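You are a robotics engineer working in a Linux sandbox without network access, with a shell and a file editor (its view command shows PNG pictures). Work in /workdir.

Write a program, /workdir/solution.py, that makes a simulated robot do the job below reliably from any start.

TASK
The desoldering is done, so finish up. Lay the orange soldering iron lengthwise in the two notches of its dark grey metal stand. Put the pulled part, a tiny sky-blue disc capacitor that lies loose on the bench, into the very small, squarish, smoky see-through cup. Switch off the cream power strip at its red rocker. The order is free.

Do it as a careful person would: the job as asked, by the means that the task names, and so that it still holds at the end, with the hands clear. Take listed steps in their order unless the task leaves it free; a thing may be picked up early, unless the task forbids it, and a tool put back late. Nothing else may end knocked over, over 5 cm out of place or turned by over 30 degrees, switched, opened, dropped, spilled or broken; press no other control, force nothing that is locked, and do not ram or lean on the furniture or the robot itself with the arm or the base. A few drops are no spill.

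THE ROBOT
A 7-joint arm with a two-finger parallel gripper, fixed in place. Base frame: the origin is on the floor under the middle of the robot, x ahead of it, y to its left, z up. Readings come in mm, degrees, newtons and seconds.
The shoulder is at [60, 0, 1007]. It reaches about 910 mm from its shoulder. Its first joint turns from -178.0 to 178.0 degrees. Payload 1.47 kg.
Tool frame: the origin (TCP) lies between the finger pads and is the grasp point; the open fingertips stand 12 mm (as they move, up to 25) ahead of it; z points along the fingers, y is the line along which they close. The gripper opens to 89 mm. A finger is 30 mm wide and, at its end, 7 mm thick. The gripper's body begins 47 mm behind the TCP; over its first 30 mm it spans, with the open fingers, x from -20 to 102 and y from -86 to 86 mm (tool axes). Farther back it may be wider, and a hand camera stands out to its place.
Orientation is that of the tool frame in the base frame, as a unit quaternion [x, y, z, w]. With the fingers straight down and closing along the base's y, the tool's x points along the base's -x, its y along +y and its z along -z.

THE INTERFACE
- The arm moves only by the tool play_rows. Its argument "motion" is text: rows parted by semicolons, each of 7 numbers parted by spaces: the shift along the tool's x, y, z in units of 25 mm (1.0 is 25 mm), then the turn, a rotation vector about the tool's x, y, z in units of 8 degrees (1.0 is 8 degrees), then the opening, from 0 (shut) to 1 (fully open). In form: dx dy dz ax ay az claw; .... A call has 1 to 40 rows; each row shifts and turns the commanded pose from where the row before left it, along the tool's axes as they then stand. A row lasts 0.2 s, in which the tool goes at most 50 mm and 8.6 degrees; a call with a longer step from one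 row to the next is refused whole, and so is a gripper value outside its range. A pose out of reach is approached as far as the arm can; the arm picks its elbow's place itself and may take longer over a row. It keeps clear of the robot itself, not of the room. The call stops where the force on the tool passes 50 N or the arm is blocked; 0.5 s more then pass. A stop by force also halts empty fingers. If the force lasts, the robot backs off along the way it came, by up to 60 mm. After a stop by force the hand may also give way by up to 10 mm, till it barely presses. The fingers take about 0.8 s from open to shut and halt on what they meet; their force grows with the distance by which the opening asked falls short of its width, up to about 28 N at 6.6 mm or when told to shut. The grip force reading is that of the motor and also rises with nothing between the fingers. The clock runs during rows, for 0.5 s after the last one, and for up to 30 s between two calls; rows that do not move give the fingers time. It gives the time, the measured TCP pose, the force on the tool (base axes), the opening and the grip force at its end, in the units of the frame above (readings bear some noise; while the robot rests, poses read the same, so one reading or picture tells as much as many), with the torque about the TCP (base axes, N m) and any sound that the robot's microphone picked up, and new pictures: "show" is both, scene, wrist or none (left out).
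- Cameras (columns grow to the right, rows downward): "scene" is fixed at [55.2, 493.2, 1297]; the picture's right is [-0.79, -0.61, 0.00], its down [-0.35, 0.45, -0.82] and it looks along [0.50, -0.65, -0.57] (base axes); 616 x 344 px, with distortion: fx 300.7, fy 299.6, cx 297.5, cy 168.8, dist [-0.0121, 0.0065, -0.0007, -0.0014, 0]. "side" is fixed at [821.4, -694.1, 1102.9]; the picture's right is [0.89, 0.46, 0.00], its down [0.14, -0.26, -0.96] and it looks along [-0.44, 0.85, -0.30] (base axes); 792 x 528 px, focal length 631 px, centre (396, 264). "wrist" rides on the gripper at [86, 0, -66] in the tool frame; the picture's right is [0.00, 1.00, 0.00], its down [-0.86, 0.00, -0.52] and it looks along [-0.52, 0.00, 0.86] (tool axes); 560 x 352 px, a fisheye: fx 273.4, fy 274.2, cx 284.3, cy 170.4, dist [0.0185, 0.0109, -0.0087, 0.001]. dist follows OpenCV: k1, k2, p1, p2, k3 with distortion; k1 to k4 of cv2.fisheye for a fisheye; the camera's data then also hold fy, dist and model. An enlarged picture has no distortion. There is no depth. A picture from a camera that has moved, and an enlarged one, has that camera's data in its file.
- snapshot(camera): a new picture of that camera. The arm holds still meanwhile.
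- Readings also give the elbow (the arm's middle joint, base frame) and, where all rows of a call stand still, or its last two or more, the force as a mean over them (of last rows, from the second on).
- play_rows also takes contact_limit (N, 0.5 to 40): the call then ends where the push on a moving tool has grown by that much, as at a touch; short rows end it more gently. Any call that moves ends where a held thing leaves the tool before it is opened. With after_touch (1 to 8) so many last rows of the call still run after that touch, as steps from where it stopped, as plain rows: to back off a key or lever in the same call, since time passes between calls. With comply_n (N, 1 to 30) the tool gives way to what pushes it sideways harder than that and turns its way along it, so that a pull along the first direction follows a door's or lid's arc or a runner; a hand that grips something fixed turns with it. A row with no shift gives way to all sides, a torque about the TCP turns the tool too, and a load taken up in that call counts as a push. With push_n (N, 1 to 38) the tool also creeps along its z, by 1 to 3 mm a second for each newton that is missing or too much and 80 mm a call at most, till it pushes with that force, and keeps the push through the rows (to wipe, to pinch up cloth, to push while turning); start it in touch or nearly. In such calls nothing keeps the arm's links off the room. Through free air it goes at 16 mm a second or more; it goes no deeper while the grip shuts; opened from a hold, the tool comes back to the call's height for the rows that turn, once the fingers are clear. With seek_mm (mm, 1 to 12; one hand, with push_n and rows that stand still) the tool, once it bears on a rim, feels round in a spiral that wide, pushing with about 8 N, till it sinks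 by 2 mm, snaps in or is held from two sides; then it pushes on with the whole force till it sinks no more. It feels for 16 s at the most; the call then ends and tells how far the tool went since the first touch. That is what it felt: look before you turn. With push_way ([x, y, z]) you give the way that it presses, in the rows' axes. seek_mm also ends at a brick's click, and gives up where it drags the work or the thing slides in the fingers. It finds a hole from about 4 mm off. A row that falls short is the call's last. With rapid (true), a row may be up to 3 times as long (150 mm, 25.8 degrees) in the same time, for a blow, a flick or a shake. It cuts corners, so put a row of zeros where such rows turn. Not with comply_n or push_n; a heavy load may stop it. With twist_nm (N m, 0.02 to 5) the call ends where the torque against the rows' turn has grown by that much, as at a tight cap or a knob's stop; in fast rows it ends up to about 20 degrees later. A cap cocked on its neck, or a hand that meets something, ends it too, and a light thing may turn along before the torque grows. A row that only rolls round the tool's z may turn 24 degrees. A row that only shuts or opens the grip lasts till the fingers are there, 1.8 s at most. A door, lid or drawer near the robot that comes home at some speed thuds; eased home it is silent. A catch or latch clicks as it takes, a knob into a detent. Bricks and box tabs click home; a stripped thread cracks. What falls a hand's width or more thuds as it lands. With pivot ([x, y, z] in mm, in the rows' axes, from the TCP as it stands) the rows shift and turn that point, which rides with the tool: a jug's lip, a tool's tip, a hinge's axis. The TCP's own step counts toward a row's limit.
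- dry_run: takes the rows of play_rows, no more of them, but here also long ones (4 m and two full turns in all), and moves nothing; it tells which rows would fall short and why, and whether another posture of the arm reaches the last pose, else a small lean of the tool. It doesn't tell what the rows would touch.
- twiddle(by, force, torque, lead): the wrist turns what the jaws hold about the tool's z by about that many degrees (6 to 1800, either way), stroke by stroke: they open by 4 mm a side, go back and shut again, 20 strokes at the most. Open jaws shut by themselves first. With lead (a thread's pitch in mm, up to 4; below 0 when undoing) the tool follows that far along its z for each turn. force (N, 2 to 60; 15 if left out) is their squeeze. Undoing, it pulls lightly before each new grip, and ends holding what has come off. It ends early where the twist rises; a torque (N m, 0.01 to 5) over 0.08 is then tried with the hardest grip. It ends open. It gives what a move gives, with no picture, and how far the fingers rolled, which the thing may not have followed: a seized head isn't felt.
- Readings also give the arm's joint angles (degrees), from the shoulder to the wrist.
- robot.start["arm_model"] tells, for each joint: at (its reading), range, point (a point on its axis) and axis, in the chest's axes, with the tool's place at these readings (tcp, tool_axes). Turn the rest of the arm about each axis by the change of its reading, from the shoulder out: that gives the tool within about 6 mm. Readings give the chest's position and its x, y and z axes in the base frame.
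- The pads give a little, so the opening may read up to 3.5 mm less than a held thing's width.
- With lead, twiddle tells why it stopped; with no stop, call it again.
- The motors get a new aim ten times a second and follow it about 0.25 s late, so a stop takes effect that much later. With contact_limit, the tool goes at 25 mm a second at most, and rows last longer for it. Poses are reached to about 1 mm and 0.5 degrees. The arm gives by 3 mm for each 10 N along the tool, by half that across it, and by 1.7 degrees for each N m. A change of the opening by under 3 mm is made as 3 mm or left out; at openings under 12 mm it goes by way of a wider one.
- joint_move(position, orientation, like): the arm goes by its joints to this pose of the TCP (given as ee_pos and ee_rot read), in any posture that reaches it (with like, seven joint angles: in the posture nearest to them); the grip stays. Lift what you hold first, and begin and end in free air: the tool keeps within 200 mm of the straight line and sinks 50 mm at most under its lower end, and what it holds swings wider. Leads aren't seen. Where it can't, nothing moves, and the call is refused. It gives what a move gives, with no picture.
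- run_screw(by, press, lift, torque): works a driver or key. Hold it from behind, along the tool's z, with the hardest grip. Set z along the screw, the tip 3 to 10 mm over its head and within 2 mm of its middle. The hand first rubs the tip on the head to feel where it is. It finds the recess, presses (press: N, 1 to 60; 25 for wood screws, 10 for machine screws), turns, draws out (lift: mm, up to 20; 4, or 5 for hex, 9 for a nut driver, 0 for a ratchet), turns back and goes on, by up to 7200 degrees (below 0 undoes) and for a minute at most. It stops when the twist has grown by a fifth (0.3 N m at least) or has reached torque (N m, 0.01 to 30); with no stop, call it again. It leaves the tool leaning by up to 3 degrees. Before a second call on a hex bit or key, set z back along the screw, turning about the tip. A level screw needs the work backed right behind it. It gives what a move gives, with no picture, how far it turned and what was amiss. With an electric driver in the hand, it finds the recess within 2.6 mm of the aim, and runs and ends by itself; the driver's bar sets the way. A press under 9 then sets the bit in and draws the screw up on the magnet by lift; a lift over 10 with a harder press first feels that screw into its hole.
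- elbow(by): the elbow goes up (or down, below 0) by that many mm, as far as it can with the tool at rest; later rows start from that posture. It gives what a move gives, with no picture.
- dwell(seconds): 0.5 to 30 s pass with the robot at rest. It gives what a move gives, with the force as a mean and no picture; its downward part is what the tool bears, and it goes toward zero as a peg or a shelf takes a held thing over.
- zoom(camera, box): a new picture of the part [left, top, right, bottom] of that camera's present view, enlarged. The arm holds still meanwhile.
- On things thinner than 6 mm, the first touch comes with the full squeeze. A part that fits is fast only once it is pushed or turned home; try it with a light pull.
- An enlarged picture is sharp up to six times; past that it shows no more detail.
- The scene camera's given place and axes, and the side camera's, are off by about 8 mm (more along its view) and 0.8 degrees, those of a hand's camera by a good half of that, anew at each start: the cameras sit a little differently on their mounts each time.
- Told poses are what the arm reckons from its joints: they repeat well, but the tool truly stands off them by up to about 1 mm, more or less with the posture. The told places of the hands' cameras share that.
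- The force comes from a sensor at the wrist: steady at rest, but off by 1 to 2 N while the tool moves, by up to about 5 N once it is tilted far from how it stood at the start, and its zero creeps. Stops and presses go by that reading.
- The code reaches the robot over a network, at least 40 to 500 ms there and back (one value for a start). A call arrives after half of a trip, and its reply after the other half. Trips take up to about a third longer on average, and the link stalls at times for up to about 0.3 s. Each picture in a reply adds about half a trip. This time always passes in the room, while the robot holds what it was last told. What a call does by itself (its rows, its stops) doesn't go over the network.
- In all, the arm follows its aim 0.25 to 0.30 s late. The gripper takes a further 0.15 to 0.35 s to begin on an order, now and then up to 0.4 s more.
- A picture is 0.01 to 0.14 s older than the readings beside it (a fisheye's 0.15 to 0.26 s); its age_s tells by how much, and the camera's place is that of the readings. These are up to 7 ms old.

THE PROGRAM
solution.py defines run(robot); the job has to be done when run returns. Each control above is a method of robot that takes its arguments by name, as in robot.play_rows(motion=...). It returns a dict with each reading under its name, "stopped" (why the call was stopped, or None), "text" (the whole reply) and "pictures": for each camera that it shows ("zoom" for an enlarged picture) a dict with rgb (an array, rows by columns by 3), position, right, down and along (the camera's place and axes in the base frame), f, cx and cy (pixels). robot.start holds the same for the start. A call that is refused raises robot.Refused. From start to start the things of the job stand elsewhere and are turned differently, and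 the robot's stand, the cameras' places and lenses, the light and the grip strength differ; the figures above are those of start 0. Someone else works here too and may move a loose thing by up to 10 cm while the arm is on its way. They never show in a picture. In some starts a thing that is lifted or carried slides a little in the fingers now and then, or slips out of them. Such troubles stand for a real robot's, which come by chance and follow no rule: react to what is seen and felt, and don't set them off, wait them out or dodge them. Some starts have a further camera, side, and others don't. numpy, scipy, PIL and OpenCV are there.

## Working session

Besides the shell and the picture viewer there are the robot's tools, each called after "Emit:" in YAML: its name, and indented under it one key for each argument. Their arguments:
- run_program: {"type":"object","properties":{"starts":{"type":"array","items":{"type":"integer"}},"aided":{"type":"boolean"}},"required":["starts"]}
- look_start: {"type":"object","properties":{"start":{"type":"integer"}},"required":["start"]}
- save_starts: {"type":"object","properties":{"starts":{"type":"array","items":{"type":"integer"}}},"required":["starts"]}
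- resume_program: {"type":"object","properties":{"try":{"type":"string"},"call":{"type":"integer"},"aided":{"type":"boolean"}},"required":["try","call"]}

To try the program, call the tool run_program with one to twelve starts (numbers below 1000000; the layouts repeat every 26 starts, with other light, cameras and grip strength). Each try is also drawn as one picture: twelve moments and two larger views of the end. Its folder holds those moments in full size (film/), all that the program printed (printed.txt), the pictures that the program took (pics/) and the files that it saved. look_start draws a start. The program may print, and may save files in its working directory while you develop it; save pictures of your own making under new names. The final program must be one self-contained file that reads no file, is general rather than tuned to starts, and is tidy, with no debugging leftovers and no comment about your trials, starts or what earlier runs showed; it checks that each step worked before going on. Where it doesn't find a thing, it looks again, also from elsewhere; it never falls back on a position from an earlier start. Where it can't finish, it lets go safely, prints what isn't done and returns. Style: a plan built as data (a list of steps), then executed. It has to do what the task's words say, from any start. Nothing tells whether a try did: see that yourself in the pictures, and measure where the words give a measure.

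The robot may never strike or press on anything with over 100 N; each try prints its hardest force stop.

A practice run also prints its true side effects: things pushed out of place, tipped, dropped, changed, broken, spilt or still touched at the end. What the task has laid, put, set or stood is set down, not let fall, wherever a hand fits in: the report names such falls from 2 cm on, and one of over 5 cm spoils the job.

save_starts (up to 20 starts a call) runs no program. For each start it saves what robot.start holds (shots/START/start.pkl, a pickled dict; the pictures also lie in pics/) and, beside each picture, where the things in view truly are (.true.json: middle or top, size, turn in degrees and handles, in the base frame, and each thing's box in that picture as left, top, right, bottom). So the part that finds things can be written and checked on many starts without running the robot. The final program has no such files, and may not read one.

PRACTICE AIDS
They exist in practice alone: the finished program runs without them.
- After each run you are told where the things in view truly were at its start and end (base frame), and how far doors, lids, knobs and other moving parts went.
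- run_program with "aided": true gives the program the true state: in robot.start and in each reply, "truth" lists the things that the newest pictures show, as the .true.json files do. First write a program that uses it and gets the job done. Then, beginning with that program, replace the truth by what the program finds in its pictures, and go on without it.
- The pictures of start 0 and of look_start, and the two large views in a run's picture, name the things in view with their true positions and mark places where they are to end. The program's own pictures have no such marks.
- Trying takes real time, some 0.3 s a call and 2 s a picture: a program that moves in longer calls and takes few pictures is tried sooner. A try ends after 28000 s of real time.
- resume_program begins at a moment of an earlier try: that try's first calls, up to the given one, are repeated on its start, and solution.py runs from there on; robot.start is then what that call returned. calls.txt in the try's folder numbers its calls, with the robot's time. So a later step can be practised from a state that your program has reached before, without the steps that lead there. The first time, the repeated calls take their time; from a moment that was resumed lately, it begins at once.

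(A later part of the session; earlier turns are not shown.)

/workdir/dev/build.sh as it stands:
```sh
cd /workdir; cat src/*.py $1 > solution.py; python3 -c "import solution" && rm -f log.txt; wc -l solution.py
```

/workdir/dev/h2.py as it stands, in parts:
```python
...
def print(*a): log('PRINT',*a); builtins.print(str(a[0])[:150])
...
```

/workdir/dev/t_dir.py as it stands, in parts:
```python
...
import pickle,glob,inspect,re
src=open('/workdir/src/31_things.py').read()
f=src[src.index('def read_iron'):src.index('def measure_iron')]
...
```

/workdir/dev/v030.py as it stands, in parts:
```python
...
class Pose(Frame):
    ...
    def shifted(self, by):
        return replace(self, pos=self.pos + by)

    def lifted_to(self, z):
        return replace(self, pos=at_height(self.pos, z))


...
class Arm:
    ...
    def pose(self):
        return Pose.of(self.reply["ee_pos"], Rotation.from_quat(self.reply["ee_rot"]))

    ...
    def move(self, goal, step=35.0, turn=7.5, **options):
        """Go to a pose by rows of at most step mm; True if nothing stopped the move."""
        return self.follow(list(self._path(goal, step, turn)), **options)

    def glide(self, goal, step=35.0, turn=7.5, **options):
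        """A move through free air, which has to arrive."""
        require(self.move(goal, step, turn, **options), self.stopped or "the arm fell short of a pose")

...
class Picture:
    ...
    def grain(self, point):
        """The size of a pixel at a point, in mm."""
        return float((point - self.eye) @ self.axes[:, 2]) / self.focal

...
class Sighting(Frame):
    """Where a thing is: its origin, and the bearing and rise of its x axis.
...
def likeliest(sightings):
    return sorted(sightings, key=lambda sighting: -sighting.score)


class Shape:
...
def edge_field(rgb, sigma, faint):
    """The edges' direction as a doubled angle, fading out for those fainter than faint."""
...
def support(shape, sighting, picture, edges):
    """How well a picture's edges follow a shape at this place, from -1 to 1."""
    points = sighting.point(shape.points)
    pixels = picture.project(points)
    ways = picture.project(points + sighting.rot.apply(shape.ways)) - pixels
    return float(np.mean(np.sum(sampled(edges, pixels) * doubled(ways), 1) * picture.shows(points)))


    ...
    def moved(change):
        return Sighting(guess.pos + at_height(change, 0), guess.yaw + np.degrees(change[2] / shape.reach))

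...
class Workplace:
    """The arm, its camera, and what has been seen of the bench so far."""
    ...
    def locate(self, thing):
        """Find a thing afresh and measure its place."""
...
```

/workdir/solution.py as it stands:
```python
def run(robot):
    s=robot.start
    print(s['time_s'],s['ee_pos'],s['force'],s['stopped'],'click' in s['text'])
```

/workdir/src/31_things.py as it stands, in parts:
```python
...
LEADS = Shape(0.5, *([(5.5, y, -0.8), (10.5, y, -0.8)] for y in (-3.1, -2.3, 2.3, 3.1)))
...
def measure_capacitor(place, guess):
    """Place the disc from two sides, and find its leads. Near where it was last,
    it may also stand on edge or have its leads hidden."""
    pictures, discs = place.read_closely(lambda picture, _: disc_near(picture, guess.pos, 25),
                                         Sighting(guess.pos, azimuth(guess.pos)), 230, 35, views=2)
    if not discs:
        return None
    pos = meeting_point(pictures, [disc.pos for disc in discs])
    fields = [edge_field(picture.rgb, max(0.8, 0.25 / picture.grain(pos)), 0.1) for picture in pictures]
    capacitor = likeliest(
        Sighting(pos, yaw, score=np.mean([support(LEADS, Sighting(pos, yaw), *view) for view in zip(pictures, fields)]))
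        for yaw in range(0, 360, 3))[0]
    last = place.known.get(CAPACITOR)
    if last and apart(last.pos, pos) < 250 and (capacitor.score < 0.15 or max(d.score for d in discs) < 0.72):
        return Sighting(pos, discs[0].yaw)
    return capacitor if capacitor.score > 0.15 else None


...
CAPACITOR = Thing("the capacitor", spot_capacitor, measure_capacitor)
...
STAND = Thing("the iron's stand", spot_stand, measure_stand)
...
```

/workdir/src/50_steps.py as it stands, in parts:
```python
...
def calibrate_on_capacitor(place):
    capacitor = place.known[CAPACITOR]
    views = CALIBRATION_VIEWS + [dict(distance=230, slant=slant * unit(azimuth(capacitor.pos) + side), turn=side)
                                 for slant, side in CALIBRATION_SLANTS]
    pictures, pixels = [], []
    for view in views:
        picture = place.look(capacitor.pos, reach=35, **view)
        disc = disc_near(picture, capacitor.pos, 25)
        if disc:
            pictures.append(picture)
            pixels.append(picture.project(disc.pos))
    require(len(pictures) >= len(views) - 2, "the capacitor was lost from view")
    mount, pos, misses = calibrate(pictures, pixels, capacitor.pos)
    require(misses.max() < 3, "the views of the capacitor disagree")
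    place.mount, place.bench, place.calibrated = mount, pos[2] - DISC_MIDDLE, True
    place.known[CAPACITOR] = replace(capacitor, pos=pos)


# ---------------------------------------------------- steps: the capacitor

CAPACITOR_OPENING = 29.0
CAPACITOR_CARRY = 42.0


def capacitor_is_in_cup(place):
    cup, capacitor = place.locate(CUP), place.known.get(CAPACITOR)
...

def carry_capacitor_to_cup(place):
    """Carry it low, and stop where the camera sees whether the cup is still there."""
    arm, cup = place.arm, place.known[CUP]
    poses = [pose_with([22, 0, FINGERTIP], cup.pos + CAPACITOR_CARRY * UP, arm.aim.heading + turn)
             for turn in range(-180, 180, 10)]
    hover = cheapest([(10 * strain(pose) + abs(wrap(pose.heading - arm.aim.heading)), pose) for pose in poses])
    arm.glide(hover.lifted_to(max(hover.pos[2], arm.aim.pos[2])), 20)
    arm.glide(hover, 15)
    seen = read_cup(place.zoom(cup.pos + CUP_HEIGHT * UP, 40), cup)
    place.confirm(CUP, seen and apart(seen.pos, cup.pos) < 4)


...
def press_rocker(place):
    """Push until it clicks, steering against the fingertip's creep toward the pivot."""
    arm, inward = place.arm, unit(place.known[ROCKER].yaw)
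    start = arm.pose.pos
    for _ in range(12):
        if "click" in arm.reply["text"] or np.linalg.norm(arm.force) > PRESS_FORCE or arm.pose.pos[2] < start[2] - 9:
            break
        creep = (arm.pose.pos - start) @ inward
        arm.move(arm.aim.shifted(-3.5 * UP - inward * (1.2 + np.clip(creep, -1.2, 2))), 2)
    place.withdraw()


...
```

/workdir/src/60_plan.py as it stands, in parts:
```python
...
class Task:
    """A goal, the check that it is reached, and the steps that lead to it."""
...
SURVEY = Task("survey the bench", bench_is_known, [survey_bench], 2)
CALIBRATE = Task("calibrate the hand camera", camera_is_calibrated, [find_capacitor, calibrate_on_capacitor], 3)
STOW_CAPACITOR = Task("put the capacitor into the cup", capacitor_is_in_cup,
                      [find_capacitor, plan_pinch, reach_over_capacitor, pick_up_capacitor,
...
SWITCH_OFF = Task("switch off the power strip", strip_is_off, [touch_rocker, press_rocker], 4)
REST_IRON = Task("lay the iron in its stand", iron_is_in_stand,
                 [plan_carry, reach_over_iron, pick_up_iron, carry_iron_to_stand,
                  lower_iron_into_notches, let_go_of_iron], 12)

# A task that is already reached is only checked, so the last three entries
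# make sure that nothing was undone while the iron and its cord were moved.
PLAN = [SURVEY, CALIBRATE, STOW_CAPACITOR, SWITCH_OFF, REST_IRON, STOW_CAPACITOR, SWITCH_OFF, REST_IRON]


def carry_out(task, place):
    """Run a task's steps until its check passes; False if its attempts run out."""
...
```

```bash
cd /workdir && awk 'NR<=120{printf "%d:%s%.1f ", $1, substr($4,1,1), $2-p; p=$2}' runs/031_start123/calls.txt; echo; echo; awk 'NR<=145{printf "%d:%s%.1f ", $1, substr($4,1,1), $2-p; p=$2}' runs/030_start104/calls.txt; echo; sed -n '/STEP reach_over_cap/,/STEP capacitor_is_in/p' runs/032_start123/log.txt | cut -c1-200
```

```text
1:j3.6 2:d1.2 3:z0.0 4:j1.7 5:d1.2 6:z0.1 7:j1.7 8:d1.2 9:z0.1 10:j1.5 11:d1.2 12:z0.1 13:j4.2 14:d1.2 15:z0.1 16:j4.0 17:p1.0 18:d1.2 19:z0.1 20:p1.2 21:j4.6 22:p1.0 23:d1.2 24:z0.1 25:p1.7 26:d1.2 27:z0.1 28:p0.9 29:j5.6 30:p0.8 31:d1.2 32:z0.1 33:p0.9 34:j1.7 35:p0.8 36:d1.1 37:z0.1 38:p0.9 39:j1.8 40:d1.1 41:z0.1 42:j5.2 43:d1.2 44:z0.1 45:j1.8 46:p0.8 47:d1.2 48:z0.1 49:p0.8 50:j1.7 51:p0.9 52:d1.1 53:z0.1 54:p0.9 55:j5.7 56:p1.0 57:d1.2 58:z0.1 59:p1.2 60:j4.7 61:p1.0 62:d1.2 63:z0.1 64:p3.1 65:j1.7 66:d1.2 67:z0.1 68:p1.7 69:d1.2 70:z0.1 71:p1.2 72:j5.1 73:p1.0 74:d1.2 75:z0.1 76:p1.3 77:j4.5 78:p1.0 79:d1.2 80:z0.1 81:p1.7 82:d1.2 83:z0.1 84:p1.1 85:j1.8 86:p1.0 87:p1.8 88:d1.1 89:z0.1 90:p0.9 91:p2.6 92:p2.8 93:p0.8 94:p1.4 95:p1.4 96:p3.7 97:p0.8 98:d1.2 99:z0.1 100:d1.3 101:z0.1 102:p1.3 103:p1.6 104:p1.2 105:p1.2 106:p1.2 107:p1.9 108:p1.0 109:j1.7 110:p0.8 111:d1.2 112:z0.1 113:p0.9 114:d1.2 115:z0.1 116:p1.1 117:j2.6 118:d1.2 119:z0.1 120:p1.8 

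1:j3.9 2:d1.4 3:z0.3 4:j1.8 5:d1.5 6:z0.2 7:j1.8 8:d1.4 9:z0.2 10:j2.0 11:d1.4 12:z0.2 13:j4.9 14:d1.4 15:z0.2 16:j3.9 17:p1.2 18:d1.4 19:z0.3 20:p1.4 21:j3.9 22:p1.2 23:d1.5 24:z0.2 25:p2.2 26:d1.5 27:z0.3 28:p1.5 29:j5.5 30:p1.1 31:d1.3 32:z0.3 33:p1.7 34:d1.3 35:z0.3 36:p1.4 37:j2.3 38:d1.3 39:z0.3 40:j5.4 41:d1.4 42:z0.3 43:j2.6 44:p1.2 45:d1.4 46:z0.3 47:p1.7 48:d1.3 49:z0.3 50:p1.3 51:j5.4 52:p1.3 53:d1.4 54:z0.3 55:p2.3 56:j4.2 57:p1.2 58:d1.3 59:z0.3 60:p3.7 61:j2.5 62:d1.4 63:z0.2 64:p2.8 65:d1.4 66:z0.3 67:p1.6 68:j4.3 69:p1.2 70:d1.3 71:z0.3 72:p1.3 73:j3.9 74:p1.2 75:d1.4 76:z0.4 77:p2.2 78:d1.4 79:z0.2 80:p1.6 81:j4.4 82:p1.5 83:p1.8 84:d1.4 85:z0.2 86:p1.1 87:p2.9 88:p3.3 89:p1.0 90:p1.4 91:p1.6 92:p3.8 93:p1.0 94:d1.4 95:z0.3 96:d1.5 97:z0.3 98:p1.5 99:p1.8 100:p1.4 101:p1.4 102:p1.4 103:p2.2 104:p1.4 105:j5.1 106:p1.0 107:d1.4 108:z0.3 109:p1.2 110:d1.5 111:z0.3 112:p1.3 113:j3.0 114:d1.4 115:z0.2 116:p1.9 117:d1.6 118:z0.2 119:p1.6 120:j2.7 121:p1.9 122:d1.3 123:z0.3 124:p1.6 125:j3.6 126:p1.1 127:d1.4 128:z0.2 129:p2.4 130:d1.4 131:z0.3 132:p2.1 133:p1.7 134:p1.0 135:p1.0 136:p2.6 137:p3.6 138:p1.3 139:p1.4 140:p1.6 141:p1.2 142:p2.0 143:p1.2 144:j2.8 145:p1.2 
STEP reach_over_capacitor
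  84 play_ 2 121.0 [531.9, -16.4, 890.9] F [-0.9, 0.3, 0.5] w 88.8 J [-1, -1, 6, 138, -48, 35, 94] 
  85 joint 1 122.7 [557.6, -47.0, 890.3] F [-0.1, 0.4, 0.5] w 88.8 J [-8, 11, 3, 117, -1, 52, 88] 
  86 play_ 2 123.8 [556.0, -47.7, 845.7] F [0.0, -0.1, 0.0] w 88.8 J [-8, 14, 3, 120, -1, 45, 88] 
  87 play_ 2 125.3 [556.6, -47.8, 800.8] F [0.1, 0.1, 0.0] w 29.2 J [-8, 20, 2, 121, -1, 39, 88] 
  pic 21
STEP pick_up_capacitor
  90 play_ 1 127.5 [556.3, -48.3, 790.8] F [0.3, 0.0, 0.4] w 29.2 J [-8, 21, 2, 122, -1, 38, 88] 
  91 play_ 10 130.1 [556.2, -48.2, 752.4] F [0.0, 0.0, 0.0] w 29.2 J [-7, 26, 2, 122, -1, 32, 88] 
  92 play_ 19 133.1 [556.4, -48.2, 744.9] F [-0.1, -0.1, 0.4] w 29.2 J [-7, 27, 2, 122, -1, 31, 88] ['stopped in row 12: the force on the tool changed by as much as was asked; the commanded po']
  93 play_ 1 134.1 [556.9, -47.2, 745.9] F [-0.4, 0.1, -0.3] w 29.2 J [-7, 27, 1, 122, -2, 31, 89] 
  94 play_ 1 135.5 [556.9, -47.4, 745.4] F [0.0, 0.2, 0.0] w 8.8 J [-7, 27, 1, 122, -2, 31, 89] 
  95 play_ 4 136.9 [556.1, -47.0, 787.2] F [0.0, 0.0, -0.1] w 8.8 J [-6, 21, 1, 122, -1, 37, 89] 
STEP carry_capacitor_to_cup
  96 play_ 15 140.7 [336.1, -168.1, 786.2] F [0.2, 0.4, -0.1] w 8.8 J [-14, -6, -18, 159, -4, 27, 165] 
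  97 play_ 1 141.5 [336.4, -168.2, 786.2] F [-0.1, 0.1, 0.0] w 8.8 J [-14, -6, -18, 159, -4, 27, 165] 
  pic 22
STEP centre_capacitor_over_cup
  pic 23
  102 play_ 3 145.4 [311.1, -162.5, 777.5] F [0.0, 0.0, -0.1] w 8.8 J [-15, -8, -19, 164, -7, 24, 165] 
STEP let_capacitor_into_cup
  103 play_ 5 147.0 [311.1, -162.3, 766.8] F [0.1, 0.0, 0.0] w 8.8 J [-15, -6, -19, 164, -6, 22, 164] 
  104 play_ 1 148.2 [311.0, -162.4, 766.8] F [-0.2, 0.0, -0.1] w 22.0 J [-15, -6, -20, 164, -5, 21, 163] 
  105 play_ 3 149.5 [310.4, -161.9, 797.2] F [-0.2, 0.9, -0.1] w 22.0 J [-17, -13, -18, 163, -9, 30, 166] 
  106 play_ 3 150.7 [310.2, -161.7, 855.9] F [0.1, 0.1, -0.3] w 22.0 J [-18, -25, -15, 160, -10, 44, 168] 
  107 play_ 1 152.3 [310.4, -161.9, 855.9] F [0.1, 0.0, -0.1] w 88.8 J [-18, -25, -15, 160, -10, 44, 168] 
STEP capacitor_is_in_cup
```

Emit:
resume_program:
  try: "031_start123"
  call: 143

```text
start 123: the program ran to its end; ended at 193 s after 0 calls; force stops 1, the hardest at 50 N; side effects: strip switch is still touched; picture: runs/035_start123/film.png
truly, at the start (base frame, mm): orange soldering iron middle [454.0, 194.0, 736.0], turned -111.0 degrees; iron rest top [373.0, 443.0, 752.0], turned 118.0 degrees; sky blue disc capacitor middle [557.0, -44.0, 722.0], turned -91.0 degrees; small clear cup middle [315.0, -163.0, 730.0], turned -13.0 degrees; red strip switch middle [669.0, 122.0, 751.0], turned to 12.0 degrees (shut -12.0, open 12.0); black remote control middle [570.0, 177.0, 729.0], turned -9.0 degrees; cut-off white plug middle [601.0, 296.0, 727.0], turned -119.0 degrees; black iron plug middle [675.0, 164.0, 743.0], turned -91.0 degrees; soldering iron rest middle [363.0, 438.0, 753.0], turned 118.0 degrees
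truly, at the end (base frame, mm): orange soldering iron middle [454.0, 194.0, 736.0], turned -111.0 degrees; iron rest top [373.0, 443.0, 752.0], turned 118.0 degrees; sky blue disc capacitor middle [316.0, -163.0, 726.0], turned 174.0 degrees; small clear cup middle [315.0, -163.0, 730.0], turned -13.0 degrees; red strip switch middle [668.0, 123.0, 751.0], turned to -12.0 degrees (shut -12.0, open 12.0); black iron plug middle [675.0, 164.0, 743.0], turned -91.0 degrees; soldering iron cord middle [674.0, 45.0, 726.0]; black remote control middle [570.0, 177.0, 729.0], turned -9.0 degrees; long brown button board middle [767.0, 237.0, 726.0], turned -88.0 degrees; red speaker wire middle [768.0, 245.0, 723.0]; cut-off white plug middle [601.0, 296.0, 727.0], turned -119.0 degrees; black cable offcut middle [793.0, 282.0, 728.0]; bent shield plate middle [803.0, 266.0, 731.0], turned -91.0 degrees; smoked display window middle [871.0, 235.0, 724.0], turned -87.0 degrees; purple wire offcut middle [865.0, 250.0, 723.0]; red wire offcut middle [887.0, 235.0, 723.0]
truly, parts that move: red strip switch turns from -12 (shut) to 12 (open) degrees: 12 at the start, -12 to 12 on the way, -12 at the end
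192.6 [662.3, 122.6, 780.7] [-1.8, -1.7, 2.0] stopped in row 2: the force on the tool passed its limit at 50 N (the readings are from after the stop); the commanded pose is now the measured one True
```

```bash
cd /workdir && grep -h "LOCATED the strip" runs/032_start123/log.txt runs/032_start104/log.txt | cut -c1-150; cat > /tmp/ed.py <<'EOF'
def sub(f,a,b):
    p='/workdir/src/'+f; s=open(p).read(); assert s.count(a)==1,(f,a,s.count(a)); open(p,'w').write(s.replace(a,b))
sub('50_steps.py','''    for _ in range(12):
        if "click"''','''    for _ in range(24):
        if "click"''')
sub('50_steps.py','''arm.move(arm.aim.shifted(-3.5 * UP - inward * (1.2 + np.clip(creep, -1.2, 2))), 2)''',
'''arm.move(arm.aim.shifted(-1.5 * UP - inward * (0.5 + 0.4 * np.clip(creep, -1.2, 2))), 1)''')
EOF
python3 /tmp/ed.py; cat > dev/t_press.py <<'EOF'

def run(robot):
    place=Workplace(robot); place.bench=720.; place.arm.claw=0.0
    place.known[ROCKER]=Sighting(place.arm.pose.pos, 89 if place.arm.pose.pos[0]<700 else 84)
    f=place.arm.follow
    def g(*a,**k):
        r=f(*a,**k); s=place.arm.reply; print(s['ee_pos'],s['force'],(s['stopped'] or '')[:60],'click' in s['text']); return r
    place.arm.follow=g
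    press_rocker(place)
EOF
sh dev/build.sh dev/t_press.py
```

```text
LOCATED the strip's rocker [668.8 122.9 755.6] yaw -1.3 rise -10.9 score 0.00 pics 4 ERR [-1.3  0.8  0.4] -0.1 -12.0
LOCATED the strip's rocker [666.9 122.9 755.6] yaw -1.1 rise 12.1 score 0.00 pics 2 ERR [-0.  -0.1  0.6] 0.1 12.0
LOCATED the strip's rocker [666.8 122.8 755.6] yaw -1.3 rise 12.1 score 0.00 pics 2 ERR [-0.1 -0.2  0.7] -0.1 12.0
LOCATED the strip's rocker [772.6  90.1 754.1] yaw -5.7 rise -11.4 score 0.00 pics 4 ERR [-0.3  0.1 -1. ] 0.0 -12.0
LOCATED the strip's rocker [770.3  90.3 754.1] yaw -5.6 rise 12.9 score 0.00 pics 2 ERR [ 0.2 -0.7 -1. ] 0.2 12.0
LOCATED the strip's rocker [770.4  90.4 754.1] yaw -5.7 rise 12.4 score 0.00 pics 2 ERR [ 0.2 -0.5 -1. ] 0.1 12.0
1402 solution.py
```

Emit:
resume_program:
  try: "031_start123"
  call: 141

```text
start 123: the program ran to its end; ended at 199 s after 7 calls; force stops 0; side effects: none; picture: runs/036_start123/film.png
truly, at the start (base frame, mm): orange soldering iron middle [454.0, 194.0, 736.0], turned -111.0 degrees; iron rest top [373.0, 443.0, 752.0], turned 118.0 degrees; sky blue disc capacitor middle [557.0, -44.0, 722.0], turned -91.0 degrees; small clear cup middle [315.0, -163.0, 730.0], turned -13.0 degrees; red strip switch middle [669.0, 122.0, 751.0], turned to 12.0 degrees (shut -12.0, open 12.0); black remote control middle [570.0, 177.0, 729.0], turned -9.0 degrees; cut-off white plug middle [601.0, 296.0, 727.0], turned -119.0 degrees; black iron plug middle [675.0, 164.0, 743.0], turned -91.0 degrees; soldering iron rest middle [363.0, 438.0, 753.0], turned 118.0 degrees
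truly, at the end (base frame, mm): orange soldering iron middle [454.0, 194.0, 736.0], turned -111.0 degrees; iron rest top [373.0, 443.0, 752.0], turned 118.0 degrees; sky blue disc capacitor middle [316.0, -163.0, 726.0], turned 174.0 degrees; small clear cup middle [315.0, -163.0, 730.0], turned -13.0 degrees; red strip switch middle [668.0, 123.0, 751.0], turned to -12.0 degrees (shut -12.0, open 12.0); black iron plug middle [675.0, 164.0, 743.0], turned -91.0 degrees; soldering iron cord middle [674.0, 45.0, 726.0]; black remote control middle [570.0, 177.0, 729.0], turned -9.0 degrees; long brown button board middle [767.0, 237.0, 726.0], turned -88.0 degrees; red speaker wire middle [768.0, 245.0, 723.0]; cut-off white plug middle [601.0, 296.0, 727.0], turned -119.0 degrees; bent shield plate middle [803.0, 266.0, 731.0], turned -91.0 degrees; black cable offcut middle [793.0, 282.0, 728.0]; smoked display window middle [871.0, 235.0, 724.0], turned -87.0 degrees; purple wire offcut middle [865.0, 250.0, 723.0]; red wire offcut middle [887.0, 235.0, 723.0]
truly, parts that move: red strip switch turns from -12 (shut) to 12 (open) degrees: 12 at the start, -12 to 12 on the way, -12 at the end
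[664.9, 122.8, 785.2] [-0.6, -0.6, 3.2]  False
[665.1, 122.8, 785.1] [-2.0, -0.3, 4.9]  False
[665.3, 122.7, 785.0] [-2.8, -0.3, 6.4]  False
[663.9, 121.6, 780.9] [-3.8, -0.6, 4.7]  True
[663.9, 120.9, 808.6] [-1.0, -1.0, 0.4]  False
[664.9, 120.9, 855.1] [-0.9, -1.0, 0.4]  False
```

Emit:
resume_program:
  try: "030_start104"
  call: 137

```text
start 104: the program ran to its end; ended at 231 s after 7 calls; force stops 0; side effects: none; picture: runs/037_start104/film.png
truly, at the start (base frame, mm): orange soldering iron middle [625.0, 304.0, 736.0], turned -96.0 degrees; iron rest top [398.0, 84.0, 752.0], turned 6.0 degrees; sky blue disc capacitor middle [647.0, -67.0, 722.0], turned -96.0 degrees; small clear cup middle [485.0, -269.0, 730.0], turned -52.0 degrees; red strip switch middle [772.0, 90.0, 751.0], turned to 12.0 degrees (shut -12.0, open 12.0); small flux brush middle [620.0, -199.0, 724.0], turned -94.0 degrees; flux tin lid middle [674.0, -204.0, 739.0], turned -96.0 degrees; tin of flux paste middle [674.0, -204.0, 730.0], turned -96.0 degrees; soldering iron rest middle [396.0, 96.0, 753.0], turned 6.0 degrees; blue solder sucker middle [623.0, -353.0, 730.0], turned -96.0 degrees; block battery middle [702.0, -317.0, 744.0], turned -86.0 degrees
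truly, at the end (base frame, mm): orange soldering iron middle [625.0, 304.0, 736.0], turned -96.0 degrees; iron rest top [398.0, 84.0, 752.0], turned 6.0 degrees; sky blue disc capacitor middle [489.0, -265.0, 728.0], turned -57.0 degrees; small clear cup middle [485.0, -269.0, 730.0], turned -52.0 degrees; red strip switch middle [771.0, 90.0, 751.0], turned to -12.0 degrees (shut -12.0, open 12.0); black iron plug middle [782.0, 132.0, 743.0], turned -96.0 degrees; soldering iron cord middle [839.0, 98.0, 735.0]; black remote control middle [678.0, 153.0, 729.0], turned -14.0 degrees; long brown button board middle [879.0, 196.0, 726.0], turned -93.0 degrees; red speaker wire middle [880.0, 205.0, 723.0]; cut-off white plug middle [718.0, 269.0, 727.0], turned -124.0 degrees; bent shield plate middle [917.0, 223.0, 731.0], turned -95.0 degrees; black cable offcut middle [909.0, 240.0, 728.0]; smoked display window middle [982.0, 186.0, 724.0], turned -92.0 degrees; purple wire offcut middle [978.0, 202.0, 723.0]; red wire offcut middle [998.0, 185.0, 723.0]
truly, parts that move: red strip switch turns from -12 (shut) to 12 (open) degrees: 12 at the start, -12 to 12 on the way, -12 at the end; solder sucker plunger slides from 0 (shut) to 36 (open) mm: -0 at the start, -0 to -0 on the way, -0 at the end; multimeter dial turns from 0 (shut) to 180 (open) degrees: 0 at the start, 0 to 0 on the way, 0 at the end
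[768.1, 90.2, 784.6] [-0.8, -0.2, 3.5]  False
[768.0, 90.2, 784.6] [-0.3, 0.4, 4.4]  False
[768.3, 90.1, 784.5] [-1.5, 0.7, 5.8]  False
[766.9, 89.5, 780.4] [-3.0, 1.4, 4.2]  True
[767.1, 87.9, 808.7] [-0.1, 0.2, 0.4]  False
[767.0, 88.1, 854.5] [-0.3, 0.1, 0.1]  False
```

```bash
cd /workdir && sed -i 's/89 if place.arm.pose.pos\[0\]<700 else 84/-1.3 if place.arm.pose.pos[0]<700 else -5.7/' dev/t_press.py && sed -i 's/for _ in range(24):/for _ in range(30):/' src/50_steps.py && sh dev/build.sh dev/t_press.py
```

```text
1402 solution.py
```

Emit:
resume_program:
  try: "031_start123"
  call: 141

```text
start 123: the program ran to its end; ended at 198 s after 6 calls; force stops 0; side effects: none; picture: runs/038_start123/film.png
truly, at the start (base frame, mm): orange soldering iron middle [454.0, 194.0, 736.0], turned -111.0 degrees; iron rest top [373.0, 443.0, 752.0], turned 118.0 degrees; sky blue disc capacitor middle [557.0, -44.0, 722.0], turned -91.0 degrees; small clear cup middle [315.0, -163.0, 730.0], turned -13.0 degrees; red strip switch middle [669.0, 122.0, 751.0], turned to 12.0 degrees (shut -12.0, open 12.0); black remote control middle [570.0, 177.0, 729.0], turned -9.0 degrees; cut-off white plug middle [601.0, 296.0, 727.0], turned -119.0 degrees; black iron plug middle [675.0, 164.0, 743.0], turned -91.0 degrees; soldering iron rest middle [363.0, 438.0, 753.0], turned 118.0 degrees
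truly, at the end (base frame, mm): orange soldering iron middle [454.0, 194.0, 736.0], turned -111.0 degrees; iron rest top [373.0, 443.0, 752.0], turned 118.0 degrees; sky blue disc capacitor middle [316.0, -163.0, 726.0], turned 174.0 degrees; small clear cup middle [315.0, -163.0, 730.0], turned -13.0 degrees; red strip switch middle [668.0, 123.0, 751.0], turned to -12.0 degrees (shut -12.0, open 12.0); black iron plug middle [675.0, 164.0, 743.0], turned -91.0 degrees; soldering iron cord middle [674.0, 45.0, 726.0]; black remote control middle [570.0, 177.0, 729.0], turned -9.0 degrees; long brown button board middle [767.0, 237.0, 726.0], turned -88.0 degrees; red speaker wire middle [768.0, 245.0, 723.0]; cut-off white plug middle [601.0, 296.0, 727.0], turned -119.0 degrees; bent shield plate middle [803.0, 266.0, 731.0], turned -91.0 degrees; black cable offcut middle [793.0, 282.0, 728.0]; smoked display window middle [871.0, 235.0, 724.0], turned -87.0 degrees; purple wire offcut middle [865.0, 250.0, 723.0]; red wire offcut middle [887.0, 235.0, 723.0]
truly, parts that move: red strip switch turns from -12 (shut) to 12 (open) degrees: 12 at the start, -12 to 12 on the way, -12 at the end
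[665.0, 122.9, 785.2] [-1.1, -1.2, 2.7]  False
[664.7, 122.9, 785.0] [0.1, -1.4, 4.7]  False
[662.5, 122.7, 780.7] [-2.0, -1.1, 1.8]  True
[663.7, 123.1, 810.7] [-0.8, -1.0, 0.5]  False
[663.2, 123.0, 854.3] [-1.0, -1.0, 0.6]  False
```

Emit:
resume_program:
  try: "030_start104"
  call: 137

```text
start 104: the program ran to its end; ended at 231 s after 6 calls; force stops 0; side effects: none; picture: runs/039_start104/film.png
truly, at the start (base frame, mm): orange soldering iron middle [625.0, 304.0, 736.0], turned -96.0 degrees; iron rest top [398.0, 84.0, 752.0], turned 6.0 degrees; sky blue disc capacitor middle [647.0, -67.0, 722.0], turned -96.0 degrees; small clear cup middle [485.0, -269.0, 730.0], turned -52.0 degrees; red strip switch middle [772.0, 90.0, 751.0], turned to 12.0 degrees (shut -12.0, open 12.0); small flux brush middle [620.0, -199.0, 724.0], turned -94.0 degrees; flux tin lid middle [674.0, -204.0, 739.0], turned -96.0 degrees; tin of flux paste middle [674.0, -204.0, 730.0], turned -96.0 degrees; soldering iron rest middle [396.0, 96.0, 753.0], turned 6.0 degrees; blue solder sucker middle [623.0, -353.0, 730.0], turned -96.0 degrees; block battery middle [702.0, -317.0, 744.0], turned -86.0 degrees
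truly, at the end (base frame, mm): orange soldering iron middle [625.0, 304.0, 736.0], turned -96.0 degrees; iron rest top [398.0, 84.0, 752.0], turned 6.0 degrees; sky blue disc capacitor middle [489.0, -265.0, 728.0], turned -57.0 degrees; small clear cup middle [485.0, -269.0, 730.0], turned -52.0 degrees; red strip switch middle [771.0, 90.0, 751.0], turned to -12.0 degrees (shut -12.0, open 12.0); black iron plug middle [782.0, 132.0, 743.0], turned -96.0 degrees; soldering iron cord middle [839.0, 98.0, 735.0]; black remote control middle [678.0, 153.0, 729.0], turned -14.0 degrees; long brown button board middle [879.0, 196.0, 726.0], turned -93.0 degrees; red speaker wire middle [880.0, 205.0, 723.0]; cut-off white plug middle [718.0, 269.0, 727.0], turned -124.0 degrees; bent shield plate middle [917.0, 223.0, 731.0], turned -95.0 degrees; black cable offcut middle [909.0, 240.0, 728.0]; smoked display window middle [982.0, 186.0, 724.0], turned -92.0 degrees; purple wire offcut middle [978.0, 202.0, 723.0]; red wire offcut middle [998.0, 185.0, 723.0]
truly, parts that move: red strip switch turns from -12 (shut) to 12 (open) degrees: 12 at the start, -12 to 12 on the way, -12 at the end
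[767.8, 90.5, 784.7] [1.1, 0.4, 2.4]  False
[767.7, 90.5, 784.6] [-1.3, 0.0, 5.8]  False
[766.6, 90.3, 780.5] [-2.5, 0.0, 3.2]  True
[767.3, 90.4, 810.4] [0.0, -0.1, 0.2]  False
[766.8, 90.2, 854.4] [0.0, 0.0, 0.3]  False
```

```bash
cd /workdir && sh dev/build.sh; grep -H SHIFTS runs/*_start6/log.txt runs/*_start32/log.txt | cut -c1-260; grep -H "CARRY" runs/*_start6/log.txt runs/*_start32/log.txt | cut -c1-260; python3 - <<'EOF'
import glob,cv2,numpy as np
fs=sorted(glob.glob('/workdir/runs/030_start105/pics/*_zoom.png'))[17:44]
ims=[]
for f in fs:
    im=cv2.resize(cv2.imread(f),(200,200),interpolation=cv2.INTER_AREA); cv2.putText(im,f.split('/')[-1][:3],(3,14),0,0.45,(0,255,255),1); ims.append(im)
cv2.imwrite('/tmp/show.png',np.vstack([np.hstack(ims[i:i+9]) for i in range(0,27,9)]))
EOF
```

```text
1393 solution.py
runs/009_start6/log.txt:SHIFTS [] cap [-2.0, -1.0, -4.0] iron [1.0, 1.0, 16.0] 0.0 12 sw -12.0
runs/020_start6/log.txt:SHIFTS [('plug', 9, 7)] cap [ 2.  1. -4.] iron [ 1.6 -0.7  0. ] 0.0 tilt 12 sw -12.0 pics 98 calls 258 t 379.1 cpu 33
runs/028_start32/log.txt:SHIFTS [] cap [ 4.  1. -3.] iron [ 0.4 -1.4  0. ] 0.0 tilt 12 cuptilt 2 sw -12.0 pics 70 calls 313 t 481.2 cpu 23
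runs/029_start32/log.txt:SHIFTS [('plug', 6, 5)] cap [-4.  0. -3.] iron [-2.5 -0.7  0. ] 0.0 tilt 12 cuptilt 2 sw -12.0 pics 67 calls 309 t 466.5 cpu 20
runs/020_start6/log.txt:CARRY -1 Pose(pos=array([398.7, 373.5, 749.1]), heading=183.65714012583845, lean=array([0., 0., 0.])) 55 roll 99 top 933
runs/028_start32/log.txt:CARRY -1 Pose(pos=array([397.5, 372. , 751. ]), heading=183.53556343215848, lean=array([0., 0., 0.])) 45 roll 80 top 918
runs/028_start32/log.txt:CARRY -1 Pose(pos=array([397.6, 371.7, 753.8]), heading=183.35522721764357, lean=array([0., 0., 0.])) 55 roll 99 top 934
runs/029_start32/log.txt:CARRY -1 Pose(pos=array([397.5, 372.1, 750.4]), heading=183.54036275458344, lean=array([0., 0., 0.])) 57 roll 102 top 937
```

View /tmp/show.png

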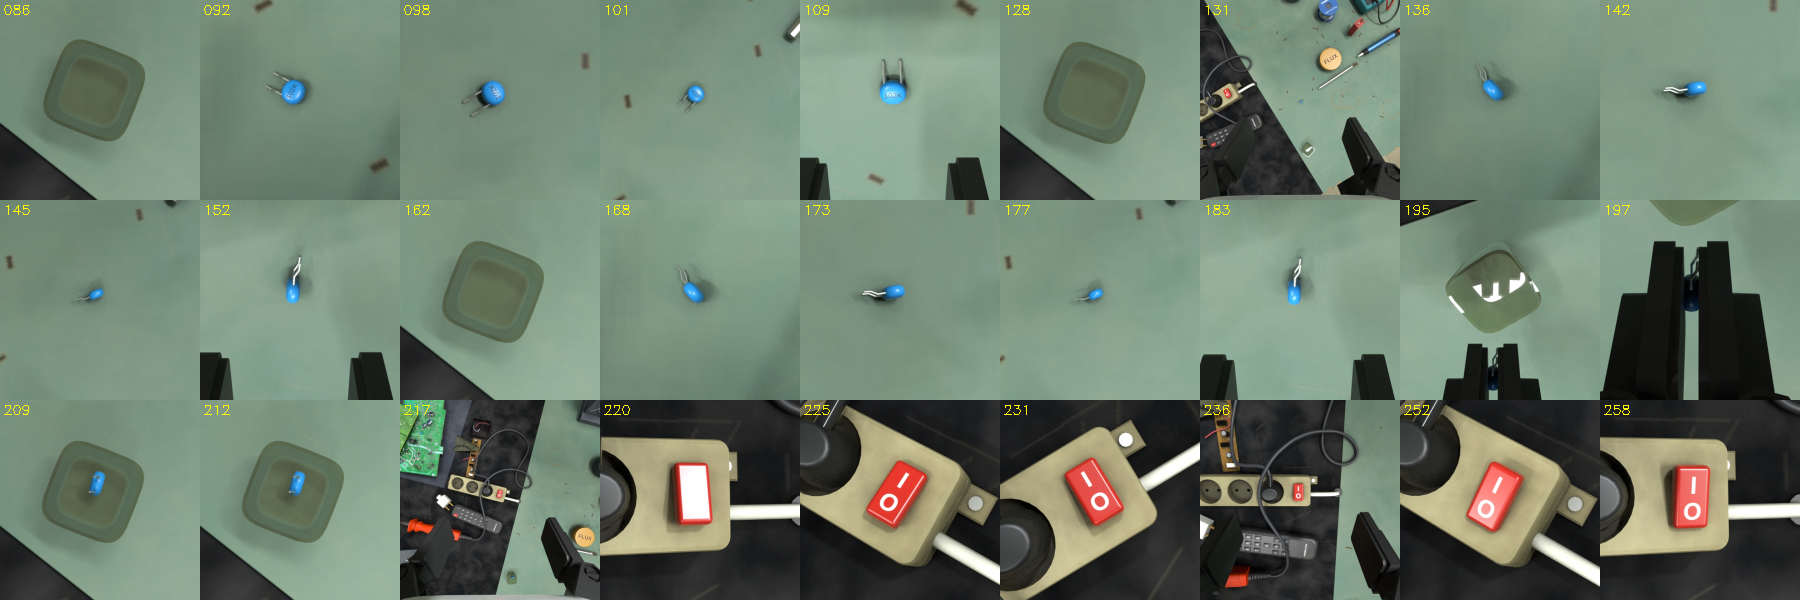

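```bash
cd /workdir && cat > /tmp/ed.py <<'EOF'
def sub(f,a,b):
    p='/workdir/src/'+f; s=open(p).read(); assert s.count(a)==1,(f,a,s.count(a)); open(p,'w').write(s.replace(a,b))
sub('50_steps.py','''def carry_capacitor_to_cup(place):
    """Carry it low, and stop where the camera sees whether the cup is still there."""
''','''def stand_is_between(place, a, b):
    stand = place.known.get(STAND)
    return stand is None or any(np.all(np.abs(stand.own(point)[:2]) < STAND_BERTH) for point in np.linspace(a, b))


def carry_capacitor_to_cup(place):
    """Carry it low unless the stand is in the way, and stop where the camera sees the cup."""
''')
sub('50_steps.py','''    arm.glide(hover.lifted_to(max(hover.pos[2], arm.aim.pos[2])), 20)
    arm.glide(hover, 15)
''','''    if stand_is_between(place, arm.aim.pos, hover.pos):
        arm.glide(arm.aim.lifted_to(place.bench + LOOK_HEIGHT), 12)
    arm.glide(hover.lifted_to(max(hover.pos[2], arm.aim.pos[2])), 20)
    arm.glide(hover, 15)
''')
sub('50_steps.py','''CAPACITOR_CARRY = 42.0
''','''CAPACITOR_CARRY = 42.0
STAND_BERTH = (140.0, 90.0)
''')
sub('50_steps.py','''    place.known[CAPACITOR] = replace(capacitor, pos=pos)
''','''    place.known[CAPACITOR] = replace(capacitor, pos=pos)


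def stand_is_known(place):
    return STAND in place.known


def find_stand(place):
    place.locate(STAND)
''')
sub('60_plan.py','''STOW_CAPACITOR = Task(''','''FIND_STAND = Task("find the iron's stand", stand_is_known, [find_stand], 1)
STOW_CAPACITOR = Task(''')
sub('60_plan.py','''# A task that is already reached is only checked, so the last three entries
# make sure that nothing was undone while the iron and its cord were moved.
PLAN = [SURVEY, CALIBRATE, STOW_CAPACITOR, SWITCH_OFF, REST_IRON, STOW_CAPACITOR, SWITCH_OFF, REST_IRON]
''','''# A task that is already reached is only checked, so the last three entries
# make sure that nothing was undone while the iron and its cord were moved.
PLAN = [SURVEY, CALIBRATE, FIND_STAND,
        STOW_CAPACITOR, SWITCH_OFF, REST_IRON,
        STOW_CAPACITOR, SWITCH_OFF, REST_IRON]
''')
sub('31_things.py','''    capacitor = likeliest(
        Sighting(pos, yaw, score=np.mean([support(LEADS, Sighting(pos, yaw), *view) for view in zip(pictures, fields)]))
        for yaw in range(0, 360, 3))[0]
''','''    turns = [Sighting(pos, yaw) for yaw in range(0, 360, 3)]
    capacitor = likeliest(replace(turn, score=np.mean([support(LEADS, turn, *view) for view in zip(pictures, fields)]))
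                          for turn in turns)[0]
''')
sub('31_things.py','''    fields = [edge_field(picture.rgb, max(0.8, 0.25 / picture.grain(pos)), 0.1) for picture in pictures]
''','''    views = [(picture, edge_field(picture.rgb, max(0.8, 0.25 / picture.grain(pos)), 0.1)) for picture in pictures]
''')
sub('31_things.py','for view in zip(pictures, fields)]','for view in views]')
EOF
python3 /tmp/ed.py; (cat dev/harness.py; echo 'STAND_BERTH=(260.,200.)') > /tmp/h3.py; sh dev/build.sh /tmp/h3.py; awk 'length>118{print FNR": "length}' src/*.py
```

```text
1500 solution.py
```

Emit:
run_program:
  starts: [58,84]
  aided: true

```text
start 58: the program ran to its end; ended at 371 s after 270 calls; force stops 0; side effects: none; picture: runs/040_start58/film.png
truly, at the start (base frame, mm): orange soldering iron middle [418.0, 375.0, 737.0], turned -177.0 degrees; iron rest top [452.0, 152.0, 752.0], turned 13.0 degrees; sky blue disc capacitor middle [639.0, -57.0, 722.0], turned -87.0 degrees; small clear cup middle [471.0, -16.0, 730.0], turned -28.0 degrees; red strip switch middle [738.0, 118.0, 751.0], turned to 12.0 degrees (shut -12.0, open 12.0); soldering iron rest middle [449.0, 164.0, 753.0], turned 13.0 degrees
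truly, at the end (base frame, mm): orange soldering iron middle [453.0, 153.0, 768.0], turned -77.0 degrees; iron rest top [452.0, 152.0, 752.0], turned 13.0 degrees; sky blue disc capacitor middle [471.0, -14.0, 728.0], turned -87.0 degrees; small clear cup middle [470.0, -16.0, 732.0], turned -28.0 degrees; red strip switch middle [737.0, 118.0, 751.0], turned to -12.0 degrees (shut -12.0, open 12.0); soldering iron cord middle [623.0, 208.0, 740.0]; black remote control middle [634.0, 164.0, 729.0], turned -5.0 degrees; soldering iron rest middle [449.0, 164.0, 753.0], turned 13.0 degrees; black iron plug middle [740.0, 160.0, 743.0], turned -87.0 degrees; cut-off white plug middle [664.0, 281.0, 727.0], turned -109.0 degrees
truly, parts that move: red strip switch turns from -12 (shut) to 12 (open) degrees: 12 at the start, -12 to 12 on the way, -12 at the end; solder sucker release button slides from 0 (shut) to 3 (open) mm: -0 at the start, -0 to -0 on the way, -0 at the end; multimeter dial turns from 0 (shut) to 180 (open) degrees: 0 at the start, 0 to 0 on the way, 0 at the end; solder sucker plunger slides from 0 (shut) to 36 (open) mm: -0 at the start, -0 to -0 on the way, -0 at the end
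Setback while trying to lay the iron in its stand: stopped in row 8: the held thing left the tool; the commanded pose is now the measured one
The capacitor is in the cup, the strip is off and the iron lies in its stand.

start 84: the program ran to its end; ended at 442 s after 245 calls; force stops 0; side effects: none; picture: runs/040_start84/film.png
truly, at the start (base frame, mm): orange soldering iron middle [418.0, 375.0, 737.0], turned -177.0 degrees; iron rest top [452.0, 152.0, 752.0], turned 13.0 degrees; sky blue disc capacitor middle [639.0, -57.0, 722.0], turned -87.0 degrees; small clear cup middle [471.0, -16.0, 730.0], turned -28.0 degrees; red strip switch middle [738.0, 118.0, 751.0], turned to 12.0 degrees (shut -12.0, open 12.0)
truly, at the end (base frame, mm): orange soldering iron middle [452.0, 154.0, 768.0], turned -77.0 degrees; iron rest top [452.0, 152.0, 752.0], turned 13.0 degrees; sky blue disc capacitor middle [465.0, -15.0, 729.0], turned -64.0 degrees; small clear cup middle [470.0, -16.0, 732.0], turned -28.0 degrees; red strip switch middle [736.0, 118.0, 751.0], turned to -12.0 degrees (shut -12.0, open 12.0); soldering iron cord middle [623.0, 209.0, 740.0]; black remote control middle [634.0, 164.0, 729.0], turned -5.0 degrees; soldering iron rest middle [449.0, 164.0, 753.0], turned 13.0 degrees; black iron plug middle [740.0, 160.0, 743.0], turned -87.0 degrees; cut-off white plug middle [664.0, 281.0, 727.0], turned -108.0 degrees
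truly, parts that move: red strip switch turns from -12 (shut) to 12 (open) degrees: 12 at the start, -12 to 12 on the way, -12 at the end; solder sucker release button slides from 0 (shut) to 3 (open) mm: -0 at the start, -0 to -0 on the way, -0 at the end; multimeter dial turns from 0 (shut) to 180 (open) degrees: 0 at the start, 0 to 0 on the way, 0 at the end; solder sucker plunger slides from 0 (shut) to 36 (open) mm: -0 at the start, -0 to -0 on the way, -0 at the end
The capacitor is in the cup, the strip is off and the iron lies in its stand.
```

```bash
cd /workdir && sh dev/build.sh; for d in runs/040_*; do sed -n '/STEP carry_capacitor/,/STEP capacitor_is_in/p' $d/log.txt | cut -c1-120 | head -14; grep -h "SHIFTS\|LOCATED the iron's" $d/log.txt | cut -c1-200; done
```

```text
1412 solution.py
STEP carry_capacitor_to_cup
  98 play_ 5 129.2 [637.8, -60.3, 834.7] F [0.0, 0.2, -0.3] w 8.8 J [-6, 29, 0, 100, 0, 51, 84] 
  99 play_ 10 131.8 [470.2, 5.5, 833.7] F [-0.3, 0.1, -0.4] w 8.8 J [-1, 1, 2, 140, 0, 38, 91] 
  100 play_ 4 133.2 [470.2, 5.8, 785.2] F [-0.1, 0.3, -0.5] w 8.8 J [-1, 8, 1, 142, 0, 30, 91] 
  pic 24
STEP centre_capacitor_over_cup
  pic 25
  105 play_ 3 137.0 [470.5, -20.3, 774.9] F [0.1, 0.1, -0.4] w 8.8 J [-3, 10, 0, 142, 0, 28, 87] 
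STEP let_capacitor_into_cup
  106 play_ 5 138.6 [470.5, -20.1, 765.7] F [0.2, -0.1, -0.5] w 8.8 J [-3, 12, 0, 142, 0, 26, 87] 
  107 play_ 1 139.7 [470.4, -20.1, 765.7] F [0.1, 0.1, -0.5] w 22.0 J [-3, 12, 0, 142, 0, 26, 87] 
  108 play_ 3 140.9 [470.7, -20.5, 795.8] F [0.0, 0.0, -0.7] w 22.0 J [-3, 7, 0, 141, 0, 32, 87] 
  109 play_ 3 142.1 [469.7, -19.7, 853.5] F [-0.1, -0.1, -0.3] w 22.0 J [-3, -2, 0, 139, 0, 42, 87] 
  110 play_ 1 143.7 [469.8, -19.7, 853.8] F [0.0, 0.1, -0.6] w 88.8 J [-3, -2, 0, 139, 0, 42, 87] 
LOCATED the iron's stand [448.3 163.7 720. ] yaw 102.6 rise 0.0 score 0.95 pics 2 ERR [-0.1  0.7 -0. ] -0.4 0.0
LOCATED the iron's stand [448.3 163.9 720. ] yaw 102.6 rise 0.0 score 0.95 pics 1 ERR [ 0.1  0.7 -0. ] -0.4 0.0
LOCATED the iron's stand [448.6 163.9 720. ] yaw 102.6 rise 0.0 score 0.95 pics 1 ERR [-0.   0.4 -0. ] -0.4 0.0
LOCATED the iron's stand [448.4 163.6 720. ] yaw 102.7 rise 0.0 score 0.79 pics 1 ERR [-0.3  0.7 -0. ] -0.3 0.0
LOCATED the iron's stand [448.  163.8 720. ] yaw 102.8 rise 0.0 score 0.80 pics 1 ERR [ 0.1  1.1 -0. ] -0.2 0.0
SHIFTS [('plug', 9, 6)] cap [ 1.  2. -4.] iron [ 0.4 -1.4  0. ] 0.0 tilt 11 cuptilt 7 sw -12.0 pics 60 calls 270 t 370.6 cpu 19
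STEP carry_capacitor_to_cup
  98 play_ 5 176.5 [638.6, -60.5, 835.7] F [0.3, -0.3, -0.1] w 8.8 J [-5, 29, -1, 99, 1, 51, 84] 
  99 play_ 10 179.6 [470.3, 5.8, 833.9] F [0.2, -0.1, 0.1] w 8.8 J [0, 1, 0, 140, 0, 39, 91] 
  100 play_ 4 181.4 [471.2, 5.8, 786.2] F [0.1, -0.1, 0.3] w 8.8 J [0, 8, 0, 141, 0, 30, 91] 
  pic 24
STEP centre_capacitor_over_cup
  pic 25
  105 play_ 3 187.6 [471.1, -19.0, 775.7] F [0.5, -0.4, -0.4] w 8.8 J [-2, 10, -1, 141, 0, 28, 87] 
STEP let_capacitor_into_cup
  106 play_ 5 189.7 [471.2, -19.0, 766.7] F [-0.2, 0.0, 0.1] w 8.8 J [-2, 12, -1, 141, 0, 27, 87] 
  107 play_ 1 191.3 [471.0, -18.9, 765.7] F [-0.1, -0.3, 0.2] w 22.1 J [-2, 12, -1, 141, 0, 27, 87] 
  108 play_ 3 192.9 [470.9, -18.8, 796.2] F [0.0, -0.1, 0.0] w 22.1 J [-2, 7, -1, 141, 0, 32, 87] 
  109 play_ 3 194.5 [470.2, -18.8, 854.5] F [0.0, -0.1, 0.0] w 22.1 J [-2, -1, -1, 139, 0, 42, 87] 
  110 play_ 1 196.5 [470.3, -18.6, 854.8] F [0.1, -0.2, 0.1] w 88.7 J [-2, -1, -1, 139, 0, 42, 87] 
LOCATED the iron's stand [448.5 164.1 720.1] yaw 102.6 rise 0.0 score 0.94 pics 2 ERR [0.2 0.5 0.1] -0.4 0.0
LOCATED the iron's stand [448.8 164.2 720.1] yaw 102.6 rise 0.0 score 0.94 pics 1 ERR [0.2 0.2 0.1] -0.4 0.0
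LOCATED the iron's stand [448.8 164.  720.1] yaw 102.9 rise 0.0 score 0.78 pics 1 ERR [0.1 0.2 0.1] -0.1 0.0
LOCATED the iron's stand [448.3 164.  720.1] yaw 102.9 rise 0.0 score 0.78 pics 1 ERR [0.1 0.7 0.1] -0.1 0.0
SHIFTS [('plug', 9, 7)] cap [-5.  1. -3.] iron [ 1.6 -0.7  0. ] 0.0 tilt 12 cuptilt 8 sw -12.0 pics 55 calls 245 t 441.5 cpu 17
```

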